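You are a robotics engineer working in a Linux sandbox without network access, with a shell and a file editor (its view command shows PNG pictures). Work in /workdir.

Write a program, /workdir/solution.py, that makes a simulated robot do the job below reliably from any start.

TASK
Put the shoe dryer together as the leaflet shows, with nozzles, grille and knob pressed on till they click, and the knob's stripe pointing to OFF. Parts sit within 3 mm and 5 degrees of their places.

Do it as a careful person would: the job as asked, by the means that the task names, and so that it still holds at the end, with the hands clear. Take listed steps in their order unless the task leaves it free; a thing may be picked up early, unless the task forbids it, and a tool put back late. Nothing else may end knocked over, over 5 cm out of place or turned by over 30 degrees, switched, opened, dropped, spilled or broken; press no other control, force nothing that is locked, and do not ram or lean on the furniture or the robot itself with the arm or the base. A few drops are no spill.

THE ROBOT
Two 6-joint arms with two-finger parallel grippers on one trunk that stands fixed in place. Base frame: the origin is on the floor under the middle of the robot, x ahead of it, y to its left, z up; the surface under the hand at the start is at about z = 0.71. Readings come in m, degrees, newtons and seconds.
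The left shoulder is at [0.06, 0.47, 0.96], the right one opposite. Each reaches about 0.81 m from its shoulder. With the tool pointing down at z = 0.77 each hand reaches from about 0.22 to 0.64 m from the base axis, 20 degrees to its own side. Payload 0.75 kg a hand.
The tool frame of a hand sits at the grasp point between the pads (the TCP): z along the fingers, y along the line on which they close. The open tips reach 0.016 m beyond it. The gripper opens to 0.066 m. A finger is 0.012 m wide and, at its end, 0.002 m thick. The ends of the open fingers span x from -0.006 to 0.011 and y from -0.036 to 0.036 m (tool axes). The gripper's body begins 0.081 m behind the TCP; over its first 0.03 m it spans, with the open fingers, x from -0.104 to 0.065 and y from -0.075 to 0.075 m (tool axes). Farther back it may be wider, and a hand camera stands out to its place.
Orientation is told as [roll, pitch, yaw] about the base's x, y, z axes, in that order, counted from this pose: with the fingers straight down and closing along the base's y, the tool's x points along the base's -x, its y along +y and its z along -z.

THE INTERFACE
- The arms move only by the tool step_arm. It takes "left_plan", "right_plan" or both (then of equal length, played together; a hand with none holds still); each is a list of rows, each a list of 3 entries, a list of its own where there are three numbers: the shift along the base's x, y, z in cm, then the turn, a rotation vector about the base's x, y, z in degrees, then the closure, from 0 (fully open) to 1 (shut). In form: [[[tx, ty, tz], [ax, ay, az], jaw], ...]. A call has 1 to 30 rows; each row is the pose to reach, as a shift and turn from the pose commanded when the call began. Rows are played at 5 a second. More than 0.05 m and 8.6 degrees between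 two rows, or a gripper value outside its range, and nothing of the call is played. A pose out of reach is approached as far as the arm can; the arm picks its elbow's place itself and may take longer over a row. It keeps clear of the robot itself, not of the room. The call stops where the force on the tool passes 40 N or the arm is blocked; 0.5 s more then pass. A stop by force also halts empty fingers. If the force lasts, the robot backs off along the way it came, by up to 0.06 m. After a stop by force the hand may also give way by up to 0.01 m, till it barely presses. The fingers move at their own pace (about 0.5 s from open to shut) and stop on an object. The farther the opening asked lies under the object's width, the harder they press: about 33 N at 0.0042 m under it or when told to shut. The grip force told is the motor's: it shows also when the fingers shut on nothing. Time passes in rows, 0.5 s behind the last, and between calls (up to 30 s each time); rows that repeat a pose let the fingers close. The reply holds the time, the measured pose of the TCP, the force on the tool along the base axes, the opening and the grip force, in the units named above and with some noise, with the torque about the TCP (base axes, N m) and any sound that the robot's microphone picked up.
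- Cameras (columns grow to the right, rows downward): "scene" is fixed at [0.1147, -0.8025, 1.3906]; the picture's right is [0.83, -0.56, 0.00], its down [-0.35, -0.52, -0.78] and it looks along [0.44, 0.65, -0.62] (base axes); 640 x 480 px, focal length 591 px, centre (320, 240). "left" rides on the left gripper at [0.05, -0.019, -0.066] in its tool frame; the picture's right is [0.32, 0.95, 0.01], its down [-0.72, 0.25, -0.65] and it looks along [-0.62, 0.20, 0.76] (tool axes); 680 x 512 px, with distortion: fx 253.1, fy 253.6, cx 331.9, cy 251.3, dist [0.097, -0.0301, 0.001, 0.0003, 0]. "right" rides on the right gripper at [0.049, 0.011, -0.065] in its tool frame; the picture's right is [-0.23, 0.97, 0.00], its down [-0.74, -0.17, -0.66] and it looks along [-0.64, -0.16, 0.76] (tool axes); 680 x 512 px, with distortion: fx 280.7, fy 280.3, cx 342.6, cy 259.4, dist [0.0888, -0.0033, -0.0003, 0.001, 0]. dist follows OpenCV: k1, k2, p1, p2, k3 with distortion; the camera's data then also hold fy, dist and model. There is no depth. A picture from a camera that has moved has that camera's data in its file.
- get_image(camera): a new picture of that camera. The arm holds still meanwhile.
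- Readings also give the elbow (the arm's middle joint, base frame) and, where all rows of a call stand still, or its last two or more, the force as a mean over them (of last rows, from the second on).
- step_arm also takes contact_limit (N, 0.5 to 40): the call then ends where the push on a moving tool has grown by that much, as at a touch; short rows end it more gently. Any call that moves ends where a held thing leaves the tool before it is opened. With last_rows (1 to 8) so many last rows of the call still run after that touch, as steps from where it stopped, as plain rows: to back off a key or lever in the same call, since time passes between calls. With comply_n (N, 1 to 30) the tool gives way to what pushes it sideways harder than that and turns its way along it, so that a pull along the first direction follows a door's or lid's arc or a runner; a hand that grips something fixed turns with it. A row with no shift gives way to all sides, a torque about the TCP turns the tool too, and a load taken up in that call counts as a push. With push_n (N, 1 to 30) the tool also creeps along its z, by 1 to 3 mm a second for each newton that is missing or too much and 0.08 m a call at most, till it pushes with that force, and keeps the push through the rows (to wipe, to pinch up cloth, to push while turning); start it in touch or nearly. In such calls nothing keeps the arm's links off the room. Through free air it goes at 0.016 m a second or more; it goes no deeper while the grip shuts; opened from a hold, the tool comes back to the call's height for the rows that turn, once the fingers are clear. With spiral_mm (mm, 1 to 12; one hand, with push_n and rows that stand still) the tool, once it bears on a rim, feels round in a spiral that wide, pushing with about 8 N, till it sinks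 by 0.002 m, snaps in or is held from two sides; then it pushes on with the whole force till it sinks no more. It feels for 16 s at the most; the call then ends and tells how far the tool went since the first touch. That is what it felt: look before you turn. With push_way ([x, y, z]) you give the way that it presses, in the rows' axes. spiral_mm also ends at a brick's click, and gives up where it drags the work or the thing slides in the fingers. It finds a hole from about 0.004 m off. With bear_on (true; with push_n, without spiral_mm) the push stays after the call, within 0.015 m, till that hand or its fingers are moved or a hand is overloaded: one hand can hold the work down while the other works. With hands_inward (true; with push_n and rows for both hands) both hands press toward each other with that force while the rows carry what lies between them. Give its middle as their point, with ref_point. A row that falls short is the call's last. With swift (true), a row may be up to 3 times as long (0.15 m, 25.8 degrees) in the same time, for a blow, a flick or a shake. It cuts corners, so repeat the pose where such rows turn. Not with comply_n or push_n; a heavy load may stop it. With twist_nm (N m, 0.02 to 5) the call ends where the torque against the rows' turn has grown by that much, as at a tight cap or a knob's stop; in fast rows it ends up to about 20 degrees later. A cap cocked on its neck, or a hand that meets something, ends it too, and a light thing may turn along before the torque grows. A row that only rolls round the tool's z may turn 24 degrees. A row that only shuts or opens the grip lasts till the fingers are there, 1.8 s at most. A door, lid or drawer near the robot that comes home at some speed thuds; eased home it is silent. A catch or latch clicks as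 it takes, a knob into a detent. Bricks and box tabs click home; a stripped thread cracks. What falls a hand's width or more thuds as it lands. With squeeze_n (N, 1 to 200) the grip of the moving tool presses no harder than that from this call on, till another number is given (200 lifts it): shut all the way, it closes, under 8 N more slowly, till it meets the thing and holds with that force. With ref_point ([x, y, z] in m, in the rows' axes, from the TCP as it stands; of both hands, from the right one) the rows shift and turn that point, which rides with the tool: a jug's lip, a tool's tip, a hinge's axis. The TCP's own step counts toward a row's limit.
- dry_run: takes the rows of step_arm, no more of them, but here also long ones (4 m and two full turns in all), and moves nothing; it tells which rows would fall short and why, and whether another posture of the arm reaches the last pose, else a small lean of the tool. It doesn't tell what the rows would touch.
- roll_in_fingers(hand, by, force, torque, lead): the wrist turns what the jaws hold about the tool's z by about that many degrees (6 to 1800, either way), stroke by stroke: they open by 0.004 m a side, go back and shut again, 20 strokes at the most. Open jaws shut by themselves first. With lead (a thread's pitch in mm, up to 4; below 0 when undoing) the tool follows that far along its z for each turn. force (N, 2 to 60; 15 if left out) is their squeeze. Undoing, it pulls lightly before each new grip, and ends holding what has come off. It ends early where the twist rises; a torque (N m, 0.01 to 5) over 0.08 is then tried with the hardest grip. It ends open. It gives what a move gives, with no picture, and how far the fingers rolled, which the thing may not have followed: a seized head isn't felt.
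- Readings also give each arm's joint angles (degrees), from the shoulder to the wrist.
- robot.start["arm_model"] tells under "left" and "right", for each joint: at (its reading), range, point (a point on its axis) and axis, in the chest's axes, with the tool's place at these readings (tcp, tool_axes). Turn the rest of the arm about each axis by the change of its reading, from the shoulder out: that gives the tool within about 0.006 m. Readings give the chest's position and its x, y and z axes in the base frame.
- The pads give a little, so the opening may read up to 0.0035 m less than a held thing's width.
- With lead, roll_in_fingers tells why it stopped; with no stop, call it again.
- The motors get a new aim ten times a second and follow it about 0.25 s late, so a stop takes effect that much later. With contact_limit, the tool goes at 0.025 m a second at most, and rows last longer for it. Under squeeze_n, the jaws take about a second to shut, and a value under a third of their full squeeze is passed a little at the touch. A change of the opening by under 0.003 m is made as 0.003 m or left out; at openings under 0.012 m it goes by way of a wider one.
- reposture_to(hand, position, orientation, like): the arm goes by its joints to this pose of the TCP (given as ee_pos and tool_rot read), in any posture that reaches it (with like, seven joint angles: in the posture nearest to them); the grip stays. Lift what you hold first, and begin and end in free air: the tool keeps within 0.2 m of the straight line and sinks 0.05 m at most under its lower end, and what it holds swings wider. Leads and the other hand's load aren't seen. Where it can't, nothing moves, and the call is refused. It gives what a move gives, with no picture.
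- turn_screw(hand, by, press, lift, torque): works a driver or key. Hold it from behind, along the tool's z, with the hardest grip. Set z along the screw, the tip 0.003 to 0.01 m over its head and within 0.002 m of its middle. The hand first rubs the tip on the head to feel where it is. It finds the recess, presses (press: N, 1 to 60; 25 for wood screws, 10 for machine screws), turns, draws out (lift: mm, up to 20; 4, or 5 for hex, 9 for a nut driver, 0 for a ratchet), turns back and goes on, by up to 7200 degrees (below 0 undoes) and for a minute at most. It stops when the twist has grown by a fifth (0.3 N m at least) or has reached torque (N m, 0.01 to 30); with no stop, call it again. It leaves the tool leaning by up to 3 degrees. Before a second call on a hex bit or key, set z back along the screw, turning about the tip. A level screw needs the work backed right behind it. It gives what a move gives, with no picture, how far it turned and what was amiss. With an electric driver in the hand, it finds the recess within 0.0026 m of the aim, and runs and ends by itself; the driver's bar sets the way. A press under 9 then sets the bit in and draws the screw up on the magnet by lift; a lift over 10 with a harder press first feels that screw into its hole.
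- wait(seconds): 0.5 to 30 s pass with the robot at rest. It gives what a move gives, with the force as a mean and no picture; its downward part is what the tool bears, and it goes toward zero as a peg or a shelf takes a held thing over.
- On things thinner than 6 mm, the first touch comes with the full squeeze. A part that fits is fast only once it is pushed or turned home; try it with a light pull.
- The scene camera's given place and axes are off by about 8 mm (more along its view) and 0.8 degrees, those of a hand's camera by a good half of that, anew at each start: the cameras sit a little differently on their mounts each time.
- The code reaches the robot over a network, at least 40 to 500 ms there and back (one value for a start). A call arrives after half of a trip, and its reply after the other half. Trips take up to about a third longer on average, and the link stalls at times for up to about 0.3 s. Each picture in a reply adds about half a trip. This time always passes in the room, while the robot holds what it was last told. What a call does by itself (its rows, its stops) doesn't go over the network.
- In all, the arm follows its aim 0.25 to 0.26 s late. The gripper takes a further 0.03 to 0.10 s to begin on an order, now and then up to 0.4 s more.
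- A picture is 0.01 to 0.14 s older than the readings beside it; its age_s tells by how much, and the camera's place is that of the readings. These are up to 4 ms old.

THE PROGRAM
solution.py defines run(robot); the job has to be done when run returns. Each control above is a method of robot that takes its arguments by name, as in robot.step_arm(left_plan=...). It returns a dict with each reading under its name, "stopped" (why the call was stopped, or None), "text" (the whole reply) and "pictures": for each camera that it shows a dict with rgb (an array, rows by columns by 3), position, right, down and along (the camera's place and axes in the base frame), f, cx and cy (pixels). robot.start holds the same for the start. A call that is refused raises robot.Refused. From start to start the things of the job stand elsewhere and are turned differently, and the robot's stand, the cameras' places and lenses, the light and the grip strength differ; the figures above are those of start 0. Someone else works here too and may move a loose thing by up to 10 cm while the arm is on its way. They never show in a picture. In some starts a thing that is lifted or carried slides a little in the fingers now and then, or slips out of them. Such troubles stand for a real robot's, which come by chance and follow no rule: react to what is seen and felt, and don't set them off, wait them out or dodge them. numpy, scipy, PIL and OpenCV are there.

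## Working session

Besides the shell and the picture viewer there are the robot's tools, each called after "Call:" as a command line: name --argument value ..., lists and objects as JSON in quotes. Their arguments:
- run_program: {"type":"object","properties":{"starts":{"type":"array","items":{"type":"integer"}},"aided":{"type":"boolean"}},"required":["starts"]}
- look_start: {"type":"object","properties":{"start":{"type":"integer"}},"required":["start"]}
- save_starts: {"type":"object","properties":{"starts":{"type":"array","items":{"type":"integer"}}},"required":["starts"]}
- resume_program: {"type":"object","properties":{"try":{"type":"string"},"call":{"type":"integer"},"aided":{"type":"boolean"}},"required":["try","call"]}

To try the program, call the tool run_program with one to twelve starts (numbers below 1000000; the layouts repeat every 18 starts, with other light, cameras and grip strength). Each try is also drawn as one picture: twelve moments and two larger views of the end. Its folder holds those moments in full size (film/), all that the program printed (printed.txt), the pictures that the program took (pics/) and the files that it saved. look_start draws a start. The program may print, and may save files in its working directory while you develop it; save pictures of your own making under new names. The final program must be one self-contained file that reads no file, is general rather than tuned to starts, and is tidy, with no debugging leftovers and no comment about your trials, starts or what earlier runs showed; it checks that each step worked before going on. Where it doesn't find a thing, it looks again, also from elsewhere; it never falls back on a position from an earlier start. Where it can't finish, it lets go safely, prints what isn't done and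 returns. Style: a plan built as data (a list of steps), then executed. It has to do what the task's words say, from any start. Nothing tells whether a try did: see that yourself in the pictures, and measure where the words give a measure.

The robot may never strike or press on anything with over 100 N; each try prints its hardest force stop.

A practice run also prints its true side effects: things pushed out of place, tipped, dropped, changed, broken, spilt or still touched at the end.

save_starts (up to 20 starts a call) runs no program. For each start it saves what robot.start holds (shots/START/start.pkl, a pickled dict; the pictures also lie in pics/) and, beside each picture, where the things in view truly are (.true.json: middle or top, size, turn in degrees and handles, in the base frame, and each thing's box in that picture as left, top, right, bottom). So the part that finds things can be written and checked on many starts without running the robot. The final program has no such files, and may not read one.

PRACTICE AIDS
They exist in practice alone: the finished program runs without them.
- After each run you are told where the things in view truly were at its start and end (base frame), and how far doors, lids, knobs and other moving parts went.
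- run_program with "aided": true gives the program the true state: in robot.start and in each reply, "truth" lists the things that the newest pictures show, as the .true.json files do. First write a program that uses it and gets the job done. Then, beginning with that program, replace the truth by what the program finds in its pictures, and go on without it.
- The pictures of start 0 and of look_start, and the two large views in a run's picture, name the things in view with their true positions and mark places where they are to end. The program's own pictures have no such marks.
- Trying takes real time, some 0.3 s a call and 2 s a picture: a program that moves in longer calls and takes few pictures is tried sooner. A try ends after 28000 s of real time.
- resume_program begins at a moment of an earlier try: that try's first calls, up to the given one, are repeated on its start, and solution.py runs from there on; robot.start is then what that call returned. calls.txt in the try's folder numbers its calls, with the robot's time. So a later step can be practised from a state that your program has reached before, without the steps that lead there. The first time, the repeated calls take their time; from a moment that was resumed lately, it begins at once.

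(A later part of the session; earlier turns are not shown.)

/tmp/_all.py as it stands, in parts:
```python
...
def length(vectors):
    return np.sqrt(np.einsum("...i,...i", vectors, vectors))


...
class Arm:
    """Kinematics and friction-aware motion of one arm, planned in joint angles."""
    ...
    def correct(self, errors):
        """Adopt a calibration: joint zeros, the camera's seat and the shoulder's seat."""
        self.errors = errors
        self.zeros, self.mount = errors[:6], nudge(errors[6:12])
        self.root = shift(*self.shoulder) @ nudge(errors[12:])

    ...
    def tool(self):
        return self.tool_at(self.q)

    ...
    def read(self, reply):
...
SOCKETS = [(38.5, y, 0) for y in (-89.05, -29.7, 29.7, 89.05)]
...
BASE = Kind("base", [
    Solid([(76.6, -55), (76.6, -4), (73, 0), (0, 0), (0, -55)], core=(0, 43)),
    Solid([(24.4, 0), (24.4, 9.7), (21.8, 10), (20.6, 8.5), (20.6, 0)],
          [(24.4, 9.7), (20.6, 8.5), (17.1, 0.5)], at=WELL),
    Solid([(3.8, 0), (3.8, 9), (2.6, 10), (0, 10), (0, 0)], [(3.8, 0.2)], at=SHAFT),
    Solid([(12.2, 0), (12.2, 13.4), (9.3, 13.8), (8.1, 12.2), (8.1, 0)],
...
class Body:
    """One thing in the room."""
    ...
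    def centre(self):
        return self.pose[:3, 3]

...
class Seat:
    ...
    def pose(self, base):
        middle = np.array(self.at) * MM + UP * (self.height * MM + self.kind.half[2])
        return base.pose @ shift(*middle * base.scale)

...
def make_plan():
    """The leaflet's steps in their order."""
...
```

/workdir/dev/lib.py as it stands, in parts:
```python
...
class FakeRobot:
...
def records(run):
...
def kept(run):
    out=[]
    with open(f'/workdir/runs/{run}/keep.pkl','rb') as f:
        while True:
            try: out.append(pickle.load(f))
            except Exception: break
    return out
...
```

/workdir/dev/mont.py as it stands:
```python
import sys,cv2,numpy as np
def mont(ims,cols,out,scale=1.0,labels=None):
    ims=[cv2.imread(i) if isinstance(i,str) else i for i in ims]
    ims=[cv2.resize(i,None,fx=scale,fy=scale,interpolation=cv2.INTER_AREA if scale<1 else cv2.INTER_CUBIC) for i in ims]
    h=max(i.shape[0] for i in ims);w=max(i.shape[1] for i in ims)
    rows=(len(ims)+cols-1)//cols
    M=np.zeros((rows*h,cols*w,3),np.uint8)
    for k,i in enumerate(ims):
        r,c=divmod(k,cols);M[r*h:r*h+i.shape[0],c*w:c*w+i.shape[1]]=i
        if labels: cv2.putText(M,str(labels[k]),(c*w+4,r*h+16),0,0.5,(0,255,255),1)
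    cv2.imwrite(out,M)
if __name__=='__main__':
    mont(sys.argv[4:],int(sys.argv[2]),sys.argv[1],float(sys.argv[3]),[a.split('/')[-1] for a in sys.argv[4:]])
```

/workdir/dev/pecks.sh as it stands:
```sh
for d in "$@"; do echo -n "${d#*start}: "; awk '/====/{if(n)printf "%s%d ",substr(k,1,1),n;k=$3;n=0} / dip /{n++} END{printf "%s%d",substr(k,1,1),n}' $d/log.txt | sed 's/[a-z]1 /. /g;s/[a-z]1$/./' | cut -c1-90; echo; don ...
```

```bash
cd /workdir && for s in 50 38; do awk '/==== knob/,/==== grille/' runs/014_start$s/log.txt | grep -v settle | cut -c1-140; done; awk '/==== drip/,/==== pipe/' runs/014_start22/log.txt | grep -e ==== -e dip -e SETB -e inhand -e dryer| cut -c1-140 | head -60; bash dev/pecks.sh runs/014_* | tail -30
```

```text
139 ==== knob right lean 12.00 cost 0.20 seat
144 examined [-0.39 -0.73 -0.65] 0.55 0.78 0.60 117
146 seen [ 0.41 -0.02 -0.09] 0.66 0.63 67
148 seen [ 0.06 -0.13 -0.08] 0.53 0.59 84
151 seen [ 0.15  0.41 -0.03] 0.23 0.57 114
152 closed 29.20 30.69
154 inhand [ 2.66 -0.00 13.98] 0.61 0.63 0.70 [ 0.07 -0.03 -0.13] 0.33 29.20 
157 dryer 0.43 0.63 144
159 inhand [ 2.57 -0.03 14.09] 0.53 0.57 0.57 [-0.09 -0.02 -0.06] 0.55 29.20 
161 dip 0 [-0.17  0.04 -1.25]
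162 push 2 [0.08 0.03 7.18] [-4.2, -3.3, 12.1] 
163 push 6 [0.53 0.27 6.78] [1.6, 1.4, 17.7] 
165 inhand [ 2.48  0.01 14.14] 0.52 0.55 0.59 [0.08 0.15 0.05] 0.19 29.20 
167 dip 0.40 [ 0.04 -0.36 -4.08]
168 push 4 [-0.24 -0.39  0.45] [0.2, -0.3, 4.5] 
169 push 9 [ 0.05 -0.39 -0.65] [-4.5, -3.7, 12.0] 
170 push 14 [ 0.31 -0.26 -1.16] [-0.5, 0.3, 18.1] 
171 push 18 [-0.23  0.04 -1.85] [2.9, 4.9, 20.0] snap
172 push 0 [-1.03 -0.03 -1.34] [1.4, 2.4, -6.6] snap
179 dryer 1.04 0.65 326
179 RESULT knob [0.60 1.91 0.92] 0.61 0.63 [0.77 1.42 2.31]
183 dryer 0.20 0.65 323
183 RESULT knob [0.71 1.89 0.78] 0.61 0.63 [0.99 1.51 2.52]
183 ==== grille left lean 6.00 cost 0.09 seat
143 ==== knob right lean 6.00 cost 0.04 seat
149 examined [ 0.12  0.30 -0.75] 0.41 0.86 0.61 115
151 seen [ 0.27 -0.35  0.03] 1.14 0.63 70
153 seen [ 0.34  0.02 -0.01] 0.47 0.59 87
156 seen [-0.54 -0.09 -0.06] 0.29 0.52 112
157 closed 28.30 29.78
159 inhand [ 2.84  0.00 14.31] 0.56 0.63 0.61 [-0.82 -0.08 -0.37] 2.09 28.30 
161 dryer 0.35 0.72 174
163 inhand [ 3.61 -0.12 14.77] 0.70 0.76 0.76 [-0.06 -0.26 -0.27] 1.99 28.30 
165 dip 0 [ 0.86 -0.26 -0.73]
166 push 2 [ 0.96 -0.26  7.54] [-3.4, -2.4, 13.0] 
167 push 6 [ 0.86 -0.36  7.54] [-1.1, -1.9, 12.3] 
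169 inhand [ 3.85 -0.08 15.06] 0.72 0.73 0.73 [-0.07  0.25 -0.07] 0.30 28.30 
171 dip 0.40 [-0.11 -0.16 -4.28]
172 push 4 [ 0.12 -0.15  0.40] [3.3, 3.4, 8.5] 
173 push 9 [ 0.38 -0.02  0.11] [-0.7, -0.6, 14.2] 
174 push 14 [ 0.59 -0.22 -0.89] [-3.4, -4.1, 16.1] snap
175 push 0 [ 0.14  0.30 -1.29] [1.4, 2.5, -4.9] snap
181 dryer 0.51 0.66 367
181 RESULT knob [0.70 1.37 0.14] 0.64 0.67 [1.10 1.48 2.16]
185 dryer 0.34 0.70 367
185 RESULT knob [0.57 0.95 0.34] 0.66 0.71 [0.93 0.94 2.41]
185 ==== grille left lean 24.00 cost 0.39 seat
213 ==== drip cup left lean 48.00 cost 3.27 seat
228 inhand [ 3.78 -0.00 12.46] 0.56 0.56 0.59 [-0.09  0.02 -0.04] 0.32 54.30 
230 dryer 1.22 0.65 229
232 inhand [ 3.79 -0.08 12.51] 0.55 0.55 0.51 [-0.05  0.13 -0.36] 0.20 54.30 
236 dip 0 [ 0.82  0.72 -1.82]
240 inhand [ 4.15 -0.06 12.64] 0.56 0.57 0.57 [-0.05 -0.04 -0.04] 0.19 54.30 
244 dip 0.40 [ 1.67 -0.16 -1.52]
248 inhand [ 4.18 -0.13 12.68] 0.52 0.54 0.50 [0.13 0.09 0.38] 0.09 54.30 
250 dip 0.55 [ 1.97 -1.65 -1.20]
254 inhand [ 3.90  0.02 12.40] 0.50 0.52 0.52 [-0.09 -0.11 -0.28] 0.30 54.30 
256 dip 0.50 [ 3.33  0.47 -1.65]
260 inhand [ 4.08 -0.11 12.64] 0.52 0.52 0.41 [ 0.09 -0.04  0.46] 0.32 54.30 
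266 dip 0.50 [ 0.01 -2.80 -1.27]
270 inhand [ 3.68 -0.05 12.38] 0.55 0.55 0.55 [-0.02  0.03 -0.25] 0.29 54.30 
273 dip 0.50 [ 3.96 -1.77 -1.40]
277 inhand [ 3.89 -0.05 12.52] 0.53 0.53 0.54 [ 0.08  0.10 -0.01] 0.51 54.50 
281 dip 0.50 [ 0.39 -0.73 -1.42]
285 inhand [ 3.93  0.07 12.49] 0.54 0.54 0.54 [ 0.01  0.06 -0.07] 0.45 54.50 
290 dip 0.50 [ 4.86 -1.07 -1.01]
294 inhand [ 4.02  0.10 12.50] 0.56 0.56 0.56 [-0.01 -0.04  0.02] 0.43 54.50 
298 dip 0.50 [-1.12 -2.31 -1.23]
302 inhand [ 3.98  0.08 12.51] 0.59 0.57 0.58 [ 0.02 -0.06 -0.24] 0.76 54.50 
304 dip 0.50 [3.45 0.50 0.01]
308 inhand [ 4.13  0.07 12.71] 0.58 0.59 0.57 [ 0.10 -0.02  0.18] 0.41 54.50 
312 dip 0.50 [ 1.82 -5.15 -1.04]
314 SETBACK the drip cup does not find its seat
316 inhand [ 3.95  0.15 12.65] 0.59 0.59 0.56 [ 0.07 -0.14 -0.08] 0.19 54.50 
319 inhand [ 3.91  0.15 12.82] 0.64 0.65 0.60 [ 0.04 -0.13 -0.09] 0.90 54.50 
334 dryer 1.26 0.62 1226
334 ==== drip cup left lean 42.00 cost 3.33 seat
348 inhand [-0.07 -0.00 13.24] 0.77 0.78 0.77 [1.37 0.45 0.35] 0.40 53.80 
352 dryer 0.61 0.68 270
354 inhand [ 1.23 -0.17 13.92] 0.81 0.81 0.44 [-0.14  0.08  0.17] 0.46 53.80 
359 dip 0 [ 0.56  0.38 -3.14]
370 dryer 0.67 0.68 651
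370 ==== drip cup right lean 36.00 cost 3.04 seat
386 inhand [ 3.68 -0.00 13.55] 0.43 0.44 0.44 [0.23 0.02 0.18] 0.26 53.90 
389 dryer 1.21 0.64 266
391 inhand [ 3.41  0.11 13.52] 0.53 0.56 0.44 [ 0.03 -0.10 -0.08] 0.75 53.90 
394 dip 0 [-0.41 -1.52 -4.45]
404 dryer 0.55 0.61 852
404 ==== drip cup left lean 12.00 cost 2.32 relay
418 inhand [ 4.85  0.00 14.35] 0.54 0.53 0.53 [ 0.45 -0.11  0.29] 0.08 53.80 
420 inhand [ 4.39 -0.19 14.15] 0.61 0.60 0.60 [-0.06 -0.04 -0.05] 0.65 53.80 
425 ==== drip cup right lean 30.00 cost 0.64 seat
439 inhand [ 4.76 -0.00 14.37] 0.45 0.46 0.45 [ 0.25 -0.13  0.40] 0.11 51.90 
441 dryer 0.74 0.68 350
443 inhand [ 4.32  0.02 14.17] 0.60 0.60 0.19 [-0.03 -0.06 -0.24] 0.94 51.90 
446 dip 0 [-0.08 -1.83 -5.52]
455 dryer 0.54 0.66 1044
455 ==== drip cup right lean 18.00 cost 0.21 seat
468 inhand [ 5.33  0.00 13.16] 0.55 0.55 0.55 [0.37 0.34 0.52] 0.08 53.10 
470 dryer 0.58 0.66 241
472 inhand [ 4.70  0.11 12.82] 0.54 0.55 0.52 [-0.07  0.21 -0.02] 0.19 53.10 
474 dip 0 [-0.70 -0.92 -4.52]
484 dryer 0.49 0.63 608
484 ==== pipe left lean 12.00 cost 2.40 relay
101: . . . . d3 . . . p9 . . . . . . .

102: . . . g2 d2 . . d3 . . . . n2 . . n2

103: . . k2 g2 . . . . . . . . . . . .

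22: . . . . d11 . . . . . . . . . . . .

25: . . . . . d2 d2 d2 . . . . . . . .

30: . . . g3 . . . . . . . . . . . .

36: . . . . . . . . . . . . . n7 n2 .

38: . . k2 . . . . . . . . . n2 . n2 n2

40: . . . . . . . . . . . . . . . .

46: . . . . . . . . . . . . . . n0

50: . . k2 . d2 . . . . . . . n5 . . .

53: . . . . . d2 d3 d2 . p2 . . n2 . . n2
```

```bash
cd /workdir && cat dev/t_inhand.py; python dev/t_inhand.py runs/014_start22 runs/014_start101 runs/014_start36 runs/014_start50 2>&1 | cut -c1-150 | awk 'NR<=140' | grep -v -e knob -e grille -e filter -e cartr | awk '{k=$2; if (k!=p || ++n%3==0) print; p=k}' | head -70; cat runs/01[24]_*/log.txt | grep RESULT | sed 's/drip cup/cup/; s/[][]/ /g' | awk '{k=$3; n[k]++; if($4>a[k])a[k]=$4; if($5>b[k])b[k]=$5; if($5<c[k])c[k]=$5; if($6>d[k])d[k]=$6} END{for(k in n) print k,n[k],a[k],b[k],c[k],d[k]}'
```

```text
from lib import *
NM={'cartridge':'scent cartridge','filter':'air filter','grille':'filter grille','drip cup':'drip cup','pipe':'air pipe','nozzle':'air nozzle'}
for run in sys.argv[1:]:
    run=os.path.basename(run);r=Run(run);rows=[]
    slid={int(l.split()[0]) for l in open(f'runs/{run}/log.txt') if 'SLID' in l}
    closed=[int(l.split()[0]) for l in open(f'runs/{run}/log.txt') if ' closed ' in l]
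    for c,tag,a in r.K:
        if tag!='inhand' or a[0] not in NM: continue
        arm=r.arms[r.R[c][1]['camera']];j=c
        while 'time_s' not in r.R[j][2]: j-=1
        arm.read(r.R[j][2]);P=arm.tool@a[1]
        T=[t for t in r.R[c][2]['truth'] if t['name']==NM[a[0]]]
        if not T: continue
        t=min(T,key=lambda t:length(t['centre']-P[:3,3]));rows.append((c,a[0],P,np.array(t['centre']),t['tilt']))
    A=np.array([np.r_[x[2][:3,3],1] for x in rows]);B=np.array([x[3] for x in rows]);w=np.ones(len(A))
    for _ in range(5):
        M=np.linalg.lstsq(A*w[:,None],B*w[:,None],rcond=None)[0];E=(A@M-B)*1e3;w=1/np.maximum(1,length(E))
    print(run,'rms',np.sqrt((E**2).mean(0)))
    for x,e in zip(rows,E):
        tl=np.arccos(abs(x[2][2,2]))/DEG;tt=min(x[4],180-x[4])
        if length(e)>1.8 or abs(tl-tt)>2.2 or x[0] in slid: print('   ',x[0],x[1],'+%d'%(x[0]-max(c for c in closed if c<x[0])),e,'tilt %.0f true %d'%(tl,tt),'SLID'*(x[0] in slid))
014_start22 rms [ 0.38  0.42  0.45]
    832 nozzle +7 [ 0.17 -0.02  1.91] tilt 0 true 1 
014_start101 rms [ 0.50  0.47  0.75]
    384 pipe +2 [-1.15 -0.44 -2.08] tilt 6 true 0 SLID
    405 pipe +23 [-0.77  0.61 -0.25] tilt 0 true 4 
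    427 pipe +45 [-0.15  0.13  0.19] tilt 0 true 4 
    446 pipe +64 [-0.12 -0.09 -0.40] tilt 0 true 3 
014_start36 rms [ 0.49  0.39  0.53]
    468 pipe +6 [-0.33 -0.65  1.85] tilt 0 true 1 
014_start50 rms [ 0.48  0.42  0.34]
    489 nozzle +2 [ 0.32 -0.17  0.19] tilt 87 true 90 
pipe 96 0.94 0.89 -0.62 0.49
cartridge 24 1.42 0.68 -1.41 3.10
grille 24 0.93 1.08 -0.49 0.26
cup 96 1.63 0.79 -0.88 0.33
knob 36 1.04 1.91 -1.14 2.67
filter 24 1.47 0.76 -1.07 3.15
nozzle 138 1.02 3.86 -0.62 2.98
```

```bash
cd /workdir && cat > dev/t_hover.py <<'E'
from lib import *
NM={'cartridge':'scent cartridge','filter':'air filter','grille':'filter grille','drip cup':'drip cup','pipe':'air pipe','nozzle':'air nozzle'}
seats=[s for st in make_plan() for s in st.seats];ALL=[]
for run in sys.argv[1:]:
    run=os.path.basename(run);R=records(run);K=kept(run);arms={h:Arm(FakeRobot(R[0][2]),h) for h in('left','right')}
    E,Bs=[k for k in K if k[1]=='room'][-1][2][:2]
    for a,e in zip(arms.values(),E): a.correct(e)
    base=Body(BASE,Bs[0][1],Bs[0][2]);L=open(f'runs/{run}/log.txt').read().split('\n');last=None;grp=[]
    for l in L:
        w=l.split()
        if len(w)<2: continue
        if w[1]=='====': grp.append([l,[]])
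        if w[1]=='inhand': last=int(w[0])
        if w[1]=='dip': grp[-1][1].append(last)
    IH={k[0]:k[2] for k in K if k[1]=='inhand'}
    for l,cs in grp:
        rows=[]
        for c in cs:
            a=IH[c]
            if a[0] not in NM: continue
            arm=arms[R[c][1]['camera']];arm.read(R[c-1][2]);P=arm.tool@a[1]
            T=[t for t in R[c][2]['truth'] if t['name']==NM[a[0]]];D=[t for t in R[c][2]['truth'] if t['name']=='shoe dryer']
            if not T or not D: continue
            t=min(T,key=lambda t:length(t['centre']-P[:3,3]));s=min([s for s in seats if s.kind.name==a[0]],key=lambda s:length(s.pose(base)[:2,3]-P[:2,3]))
            est=P[:2,3]-s.pose(base)[:2,3]
            ts=np.array(D[0]['centre'][:2])+(s.pose(base)[:2,3]-base.centre[:2])
            later=[u['centre'] for j in range(cs[-1]+12,len(R)) if R[j][0]=='get_image' for u in R[j][2]['truth'] if u['name']==(NM[a[0]] if s.at not in SOCKETS else 'air pipe') and length(u['centre'][:2]-ts)<.005]
            if later: ts=np.median(later,0)[:2]
            rows.append((est*1e3,(t['centre'][:2]-ts)*1e3,t['tilt']))
        if rows:
            ALL.append((a[0],len(cs),length(rows[0][0]-rows[0][1]),min(rows[0][2],180-rows[0][2])))
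            if len(cs)>3:
                print(run,l)
                for x in rows[:4]: print('     est',x[0],'true',x[1],'err',x[1]-x[0],'tilt',x[2])
for k in NM:
    A=np.array([x[1:] for x in ALL if x[0]==k]);print(k,len(A),'err',np.percentile(A[:,1],[50,90,100]),'tilt',np.percentile(A[:,2],[50,90,100]),'pecks',np.bincount(A[:,0].astype(int))[1:])
E
python dev/t_hover.py runs/014_*; for x in "101 384 440" "36 465 520"; do set -- $x; awk -v a=$2 -v b=$3 '$1>=a && $1<=b' runs/014_start$1/log.txt | grep -e dip -e push | cut -c1-100 | head -24; done
```

```text
014_start101 369 ==== pipe right lean 42.00 cost 0.96 seat
     est [ 0.91 -0.79] true [ 3.00 -2.00] err [ 2.09 -1.21] tilt 6
     est [ 0.72 -0.91] true [ 3.00 -2.00] err [ 2.28 -1.09] tilt 5
     est [-0.05 -0.89] true [ 2.00 -2.00] err [ 2.05 -1.11] tilt 4
     est [ 0.92 -0.78] true [ 3.00 -2.00] err [ 2.08 -1.22] tilt 4
014_start22 213 ==== drip cup left lean 48.00 cost 3.27 seat
     est [ 1.30  0.59] true [ 3.00  1.00] err [ 1.70  0.41] tilt 1
     est [ 2.43 -1.84] true [ 4.00 -1.00] err [ 1.57  0.84] tilt 1
     est [-0.08  0.23] true [ 1.00  1.00] err [ 1.08  0.77] tilt 0
     est [ 0.31 -0.02] true [ 2.00  0.00] err [ 1.69  0.02] tilt 1
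014_start36 547 ==== nozzle right lean 90.00 cost 1.95 seat
     est [ 0.52  0.55] true [ 1.00  0.00] err [ 0.48 -0.55] tilt 0
     est [ 0.95 -0.13] true [ 2.00 -1.00] err [ 1.05 -0.87] tilt 1
     est [ 1.21  0.22] true [ 2.00  0.00] err [ 0.79 -0.22] tilt 1
     est [ 1.07 -0.99] true [ 2.00 -2.00] err [ 0.93 -1.01] tilt 0
014_start50 476 ==== nozzle right lean 90.00 cost 2.14 seat
     est [-0.26 -1.46] true [ 1.00 -1.00] err [ 1.26  0.46] tilt 3
     est [-0.53 -0.47] true [ 1.00 -1.00] err [ 1.53 -0.53] tilt 3
     est [ 0.21  0.17] true [ 2.00  0.00] err [ 1.79 -0.17] tilt 2
     est [ 0.10 -0.26] true [ 1.00 -1.00] err [ 0.90 -0.74] tilt 1
cartridge 12 err [ 0.99  1.70  1.85] tilt [ 1.00  1.00  2.00] pecks [ 12]
filter 12 err [ 0.77  1.17  1.30] tilt [ 2.00  2.90  3.00] pecks [ 12]
grille 12 err [ 0.92  1.78  1.95] tilt [ 0.00  1.00  3.00] pecks [ 9  2  1]
drip cup 49 err [ 0.86  1.77  2.01] tilt [ 1.00  1.00  2.00] pecks [ 38   7   3   0   0   0   0   0   0   0   1]
pipe 48 err [ 1.28  2.26  3.10] tilt [ 1.00  1.00  6.00] pecks [ 46   1   0   0   0   0   0   0   1]
nozzle 46 err [ 1.03  1.68  2.31] tilt [ 0.00  1.00  3.00] pecks [ 36   8   0   0   1   0   1]
391 dip 0 [ 0.26 -0.32 -3.19]
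392 push 2 [ 0.84 -0.33 25.63] [0.5, 5.8, 11.4] 
393 push 6 [ 1.00 -0.22 25.73] [-5.5, -5.2, 12.4] 
401 dip 0.40 [ 1.62  0.05 -1.15]
402 push 2 [ 1.62  0.05 27.75] [-1.1, 0.6, 9.0] 
403 push 6 [ 1.56 -0.16 27.74] [-1.2, 1.4, 11.1] 
407 dip 0.55 [ 2.51 -0.59 -0.73]
408 push 2 [ 2.46 -0.60 28.16] [0.5, 5.0, 11.8] 
409 push 6 [ 2.47 -0.61 28.16] [-1.6, -0.7, 13.3] 
413 dip 0.50 [ 2.67 -0.55 -0.82]
414 push 2 [ 1.37 -1.85 28.07] [-0.6, 0.4, 7.9] 
415 push 6 [ 1.42 -1.86 28.06] [-1.5, 1.3, 12.0] 
423 dip 0.50 [ 0.52 -0.87 -1.30]
424 push 2 [ 1.88  0.43 27.59] [-1.6, -1.1, 6.4] 
425 push 6 [ 2.08  0.34 27.51] [0.5, 5.4, 14.8] 
429 dip 0.50 [ 3.57 -1.51 -0.89]
430 push 2 [ 2.42 -0.32 27.90] [2.1, 4.5, 10.7] 
431 push 6 [ 2.58 -0.31 27.91] [-1.5, 0.2, 14.5] 
436 dip 0.50 [-1.66  2.06 -2.98]
437 push 2 [-0.27  0.56 25.92] [-1.5, 0.0, 10.4] 
438 push 6 [-0.19  0.45 25.93] [-6.8, -4.8, 13.0] 
470 dip 0 [-0.21 -0.36 -3.53]
471 push 2 [-1.81 -1.04 15.40] [1.9, 2.6, 1.9] 
473 push 4 [-0.50 -0.42 -0.29] [-2.9, -2.9, 9.6] 
474 push 0 [-0.71 -0.71 -0.21] [-3.6, -3.3, -2.7] 
502 dip 0 [-0.00 -0.46 -2.38]
503 push 2 [-2.09 -1.47 16.21] [-7.9, -4.1, -0.7] 
505 push 4 [ 0.01 -0.09  0.04] [1.5, -0.1, 12.7] 
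506 push 0 [-0.05 -0.08  1.13] [-5.4, -3.3, -2.5] 
```

```bash
cd /workdir && wc -l src/*.py dev/*.py && cat dev/build.sh
```

```text
    93 src/a_head.py
   233 src/b_arm.py
   224 src/c_view.py
   313 src/d_shape.py
   198 src/e_find.py
   211 src/f_room.py
   160 src/g_plan.py
   145 src/h_scout.py
   330 src/i_fitter.py
    61 src/j_run.py
    45 dev/ba.py
    16 dev/cam.py
    31 dev/e1.py
    19 dev/e2.py
    89 dev/e3.py
     4 dev/ed.py
    53 dev/errfit.py
    37 dev/exp.py
    37 dev/kin.py
    96 dev/lib.py
    41 dev/meas.py
    26 dev/mk_inhand.py
    18 dev/mkcal.py
    11 dev/mkviews.py
    13 dev/mont.py
    13 dev/ortho.py
    30 dev/rec.py
    56 dev/sfm.py
    10 dev/summ.py
    25 dev/t_body.py
    26 dev/t_cal.py
    27 dev/t_col.py
    33 dev/t_dims.py
    25 dev/t_find.py
    22 dev/t_fit.py
    12 dev/t_fric.py
    36 dev/t_hover.py
    21 dev/t_inhand.py
    21 dev/t_inhand2.py
    22 dev/t_k.py
     8 dev/t_look.py
    19 dev/t_moves.py
    11 dev/t_ortho.py
    11 dev/t_pecks.py
    18 dev/t_plan.py
    18 dev/t_room.py
    60 dev/t_survey.py
    31 dev/t_vote.py
    15 dev/t_zoom.py
    18 dev/x_body.py
  3092 total
#!/bin/bash
# build.sh -> test build with recorder; build.sh final -> clean build
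cd /workdir
if [ "$1" = final ]; then cat src/*.py | grep -v '# DEV$' > solution.py; else cat src/*.py $1 dev/rec.py > solution.py; fi
python -c "import solution" && wc -l solution.py
```

```bash
cd /workdir && cat src/a_head.py src/b_arm.py
```

```text
"""Assemble the shoe dryer with two soft arms and their hand cameras.

The robot first photographs the table from many postures and calibrates its own joints and
cameras on those pictures.  It finds the base and the parts by fitting their shapes to the
pictures, then works through PLAN.  Each part is looked at again before it is gripped,
measured in the fingers, set on its seat, pressed home and checked.  Units: m, rad, N.
"""
import copy
import itertools
from dataclasses import dataclass

import cv2
import numpy as np
from scipy import ndimage
from scipy.spatial import KDTree
from scipy.spatial.transform import Rotation

MM = 1e-3
DEG = np.pi / 180
UP = np.array([0.0, 0.0, 1.0])


class Setback(Exception):
    """An action did not have its effect; the step looks again and starts over."""


# ---------------------------------------------------------------- geometry

def shift(x=0.0, y=0.0, z=0.0):
    """Translations as 4 x 4 poses; the arguments broadcast."""
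    offset = np.stack(np.broadcast_arrays(x, y, z), -1)
    pose = np.tile(np.eye(4), offset.shape[:-1] + (1, 1))
    pose[..., :3, 3] = offset
    return pose


def turn(axis, angle):
    """Rotations about "x", "y" or "z" as 4 x 4 poses."""
    i, j = {"x": (1, 2), "y": (2, 0), "z": (0, 1)}[axis]
    pose = np.tile(np.eye(4), np.shape(angle) + (1, 1))
    pose[..., i, i] = pose[..., j, j] = np.cos(angle)
    pose[..., j, i] = np.sin(angle)
    pose[..., i, j] = -pose[..., j, i]
    return pose


def nudge(twist):
    """The pose made of a shift and a rotation vector."""
    pose = shift(*twist[:3])
    pose[:3, :3] = cv2.Rodrigues(np.asarray(twist[3:6], float))[0]
    return pose


def twist_of(pose):
    return np.r_[pose[:3, 3], Rotation.from_matrix(pose[:3, :3]).as_rotvec()]


def inverse(pose):
    return np.linalg.inv(pose)


def to_world(pose, points):
    return points @ np.swapaxes(pose[..., :3, :3], -1, -2) + (
        pose[..., None, :3, 3] if pose.ndim > 2 else pose[:3, 3])


def to_local(pose, points):
    return (points - pose[:3, 3]) @ pose[:3, :3]


def length(vectors):
    return np.sqrt(np.einsum("...i,...i", vectors, vectors))


def unit(vectors):
    return vectors / (length(vectors)[..., None] + 1e-12)


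def angle_between(a, b):
    """How far the orientations of two poses differ."""
    trace = (a[..., :3, :3] * b[..., :3, :3]).sum((-1, -2))
    return np.arccos(np.clip((trace - 1) / 2, -1, 1))


def wrapped(angle):
    return (angle + np.pi) % (2 * np.pi) - np.pi


def tool_pose(point, heading, lean, spin=0.0):
    """The tool at a point, its fingers leaning from straight down toward a heading."""
    return shift(*point) @ turn("z", heading) @ turn("y", np.pi - lean) @ turn("z", spin)


# ---------------------------------------------------------------- arms

UPPER_ARM = np.array([0.05955, 0.0, 0.3])
FOREARM = 0.3
HAND = 0.19975
OPENING = 0.066
JOINT_LOW = np.array([-100, -95, 36, -168, 14, -168]) * DEG
JOINT_HIGH = np.array([120, 64, 165, 168, 120, 168]) * DEG
STIFFNESS = np.array([140.0, 235, 335, 78, 105, 10])      # N m / rad
# How far the joints hang under their aim and trail it: always, and per N m of the arm's weight.
SAG = np.array([[0, 0.05, 0.3, 0, 0.05, 0], [0, 0.2, 0, 0.7, 0.3, 0.8]]) * DEG
FRICTION = np.array([[0.13, 0.47, 0.36, 0.1, 0.15, 0.12], [0, 0.1, 0, 0, 0, 0]]) * DEG


class Arm:
    """Kinematics and friction-aware motion of one arm, planned in joint angles."""

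    def __init__(self, robot, side):
        self.robot, self.side = robot, side
        self.sign = 1 if side == "right" else -1
        self.shoulder = np.array([0.06, -0.47 * self.sign, 0.96])
        self.correct(np.zeros(18))
        self.aim, self.aim_known = None, False      # the commanded joints
        self.jaw = 0.0
        self.load = self.held = None        # the part in the fingers, and its pose in the tool's frame
        self.taken_from = None
        self.heard = ""
        self.white, self.wood = np.ones(3, "f4"), 0.33      # how its camera shows these
        self.read(robot.start)

    def correct(self, errors):
        """Adopt a calibration: joint zeros, the camera's seat and the shoulder's seat."""
        self.errors = errors
        self.zeros, self.mount = errors[:6], nudge(errors[6:12])
        self.root = shift(*self.shoulder) @ nudge(errors[12:])

    def links(self, q, as_read=False):
        """Poses of the elbow, the wrist and the tool: the true ones, or as the robot reads them."""
        root, q = (shift(*self.shoulder), q) if as_read else (self.root, q + self.zeros)
        q = np.moveaxis(q, -1, 0)
        elbow = root @ turn("z", self.sign * q[0]) @ turn("y", q[1]) @ shift(*UPPER_ARM)
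        wrist = elbow @ turn("y", q[2]) @ shift(z=FOREARM)
        tool = wrist @ turn("z", self.sign * q[3]) @ turn("y", q[4]) @ turn("z", self.sign * q[5])
        return elbow, wrist, tool @ shift(z=HAND)

    def tool_at(self, q, as_read=False):
        return self.links(q, as_read)[2]

    def joints_for(self, tool, as_read=False):
        """Joint angles for tool poses, with the elbow up and the wrist bent forward."""
        tool = inverse(shift(*self.shoulder) if as_read else self.root) @ tool
        x, y, z = np.moveaxis(tool[..., :3, 3] - HAND * tool[..., :3, 2], -1, 0)
        upper, crook = length(UPPER_ARM), np.arctan2(UPPER_ARM[0], UPPER_ARM[2])
        cosine = (x * x + y * y + z * z - upper ** 2 - FOREARM ** 2) / (2 * upper * FOREARM)
        bend, waist = np.arccos(np.clip(cosine, -1, 1)), np.arctan2(y, x)
        pitch = np.arctan2(np.hypot(x, y), z) - np.arctan2(
            FOREARM * np.sin(bend), upper + FOREARM * np.cos(bend))
        m = turn("y", -pitch - bend) @ turn("z", -waist) @ tool
        q = np.stack([self.sign * waist, pitch - crook, bend + crook,
                      self.sign * np.arctan2(m[..., 1, 2], m[..., 0, 2]),
                      np.arccos(np.clip(m[..., 2, 2], -1, 1)),
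                      self.sign * np.arctan2(m[..., 2, 1], -m[..., 2, 0])], -1)
        return q if as_read else q - self.zeros

    @staticmethod
    def leeway(q):
        """How far postures lie inside the joint ranges in use; negative outside."""
        return np.minimum(q - JOINT_LOW, JOINT_HIGH - q).min(-1)

    @property
    def tool(self):
        return self.tool_at(self.q)

    def jacobian(self, q, point=np.zeros(3)):
        """Motion of a point of the tool for each joint, 6 x 3."""
        moved = self.tool_at(q + 1e-5 * np.eye(7, 6)) @ np.r_[point, 1]
        return (moved[:6, :3] - moved[6, :3]) / 1e-5

    def weight_torque(self, q):
        elbow, wrist, tool = self.links(q[..., None, :] + 1e-5 * np.eye(7, 6))
        energy = (9.05 * elbow[..., 2, 3] + 10.5 * wrist[..., 2, 3]
                  + 0.755 * tool[..., 2, 2] - 0.137 * tool[..., 2, 0])
        return (energy[..., 6:] - energy[..., :6]) / 1e-5

    def lag(self, q, way):
        """How far the joints rest from their aim after moving one way (1, -1, or 0 for neither)."""
        weight = self.weight_torque(q)
        return SAG[0] + SAG[1] * weight - way * (FRICTION[0] + FRICTION[1] * np.abs(weight))

    def read(self, reply):
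        self.heard += str(reply.get("heard", ""))
        if self.side + "_ee_pos" in reply:
            told = shift(*reply[self.side + "_ee_pos"])
            told[:3, :3] = Rotation.from_euler("xyz", reply[self.side + "_tool_rot"], True).as_matrix()
            self.q = self.joints_for(told @ turn("y", np.pi), as_read=True)
            self.width = reply[self.side + "_gripper_width"]
            if self.load:
                self.load.pose = self.tool @ self.held

    def hold(self, part, pose):
        """Note that a part is in the fingers, at this pose in the room."""
        self.load, self.held, part.pose = part, inverse(self.tool) @ pose, pose

    def dropped_load(self):
        return self.load and self.width < 8 * MM

    def clicked(self):
        return "snap" in self.heard

    def look(self):
        reply = self.robot.get_image(camera=self.side)
        self.read(reply)
        return View(self, reply["pictures"][self.side])

    def regain_aim(self):
        """In free air, command the present posture outright, as rows count from the last command."""
        if not self.aim_known:
            self.aim = self.q - self.lag(self.q, 0)
            told = self.tool_at(self.aim, as_read=True) @ turn("y", np.pi)
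            self.read(self.robot.reposture_to(
                hand=self.side, position=told[:3, 3].tolist(),
                orientation=Rotation.from_matrix(told[:3, :3]).as_euler("xyz", True).tolist(),
                like=np.insert(self.aim / DEG, 2, 0).tolist()))
            self.aim_known = True

    def play(self, aims):
        """Send joint aims as rows; a Setback if the robot cuts them short."""
        for first in range(0, len(aims), 30):
            begin, batch = self.tool_at(self.aim, as_read=True), aims[first:first + 30]
            poses = self.tool_at(batch, as_read=True)
            shifts = (poses[:, :3, 3] - begin[:3, 3]) * 100
            turns = Rotation.from_matrix(poses[:, :3, :3] @ begin[:3, :3].T).as_rotvec(True)
            rows = [[s, t, self.jaw] for s, t in zip(shifts.tolist(), turns.tolist())]
            reply = self.robot.step_arm(**{self.side + "_plan": rows})
            self.read(reply)
            self.aim = batch[-1]
            if reply["stopped"] or "out of reach" in reply["text"]:
                self.aim, self.aim_known = self.q, False
                raise Setback(reply["stopped"] or f"a pose was out of the {self.side} arm's reach")
            if self.dropped_load():
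                raise Setback(f"the {self.load.kind.name} slipped out of the fingers")

    def glide(self, aims, pace):
        """Play a smooth run of rows from the present aim through the given ones."""
        aims = resampled(np.vstack([self.aim, aims]), 8 * len(aims) + 1)
        poses = self.tool_at(aims, as_read=True)
        rows = np.maximum(length(np.diff(poses[:, :3, 3], axis=0)) / 0.045,
                          angle_between(poses[1:], poses[:-1]) / (8 * DEG)) / pace
        rows = np.r_[0, np.cumsum(rows + 1e-9)]
        count = int(np.ceil(rows[-1] + 1.7))
        speed = np.minimum(1, np.minimum(np.arange(1, count + 1) / 2, np.arange(count, 0, -1) / 3.3))
        marks = np.r_[np.cumsum(speed) / speed.sum(), 1] * rows[-1]
        self.play(np.stack([np.interp(marks, rows, column) for column in aims.T], -1))

    def follow(self, postures, pace=0.9):
        """Move through postures, aiming ahead of each joint by its sag and friction."""
        aims = []
        for begin, end in zip([self.q, *postures], postures):
            stretch = np.linspace(begin, end, 6)
            stretch[0] += (end - begin) * min(0.1, 2 * DEG / (np.abs(end - begin).max() + 1e-9))
            aims.append(stretch - self.lag(stretch, np.clip((end - begin) / (0.1 * DEG), -1, 1)))
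        self.glide(np.vstack(aims), pace)

    def posture_for(self, tool):
        """Like joints_for, near the present posture; a Setback for poses out of reach."""
        q = self.joints_for(tool)
        if self.leeway(q).min() < -5.5 * DEG or np.abs(q - self.q).max() > 80 * DEG:
            raise Setback(f"the {self.side} arm can't take that pose")
        return q

    def move(self, tool, pace=0.3):
        """Move the tool straight to a pose nearby."""
        twist = twist_of(inverse(self.tool) @ tool)
        shares = np.linspace(0, 1, 2 + int(length(twist[:3]) / 0.02))[1:]
        self.follow(self.posture_for(np.array([self.tool @ nudge(twist * share) for share in shares])), pace)

    def miss(self, tool, point):
        """How far a point of the tool lies from where it would at the given pose."""
        return to_world(self.tool, point) - to_world(tool, point)

    def settle(self, tool, point, tolerance):
        """Move to a pose, and again until a point of the tool is where it should be."""
        for _ in range(5):
            self.move(tool, 0.15)
            trace("settle", self.miss(tool, point) / MM, (self.q - self.joints_for(tool)) / DEG)  # DEV
            if length(self.miss(tool, point) * [1, 1, 0.6]) < tolerance:
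                break

    def feel_down(self, tool, sway):
        """Sink slowly to a pose, wavering by an angle in the waist and the wrist."""
        begin, end = self.posture_for(np.array([shift(z=self.tool[2, 3] - tool[2, 3]) @ tool, tool]))
        time = np.linspace(0, 1, 29 if sway else 7)
        aims = np.linspace(begin, end, len(time)) - self.lag(end, np.clip((end - begin) / (0.1 * DEG), -1, 1))
        aims[:, [0, 4]] += (sway * np.minimum(1, 6 - 6 * time) * np.sin(np.outer([11, 7], np.pi * time))).T
        self.play(np.vstack([aims, aims[-1]]))

    def push(self, tool, point, force):
        """Bear straight down with a point of the tool, on the way to a pose below."""
        height = max(0.0, self.miss(tool, point)[2] - 3 * MM)
        above, q = self.posture_for(shift(z=np.array([height + 5 * MM, height])) @ tool)
        way = np.clip((q - above) / (0.1 * DEG), -1, 1) * (force > 0)
        self.glide([q - self.lag(q, way) - self.jacobian(q, point) @ UP * force / STIFFNESS], 0.15)
        trace("push", force, self.miss(tool, point) / MM, _ROBOT.last[self.side + "_wrist_force"], self.heard)  # DEV

    def bear_down(self, tool, point, forces, height=-1.0, least=0):
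        """Push harder and harder, till a click or, from the least force on, till the point is under a height."""
        for force in forces:
            if self.clicked():
                break
            try:
                self.push(tool, point, force)
            except Setback:
                if self.dropped_load():
                    raise
                break
            if force >= least and self.miss(tool, point)[2] < height:
                break

    def set_opening(self, opening):
        """The fingers go to this opening with the next rows."""
        self.jaw = float(np.clip(1 - opening / OPENING, 0, 1))

    def work_fingers(self, opening):
        self.set_opening(opening)
        self.play(np.array([self.aim] * 3))


def resampled(points, count):
    """Evenly numbered points along a polyline."""
    marks = np.linspace(0, len(points) - 1, count)
    return np.stack([np.interp(marks, np.arange(len(points)), column) for column in points.T], -1)
```

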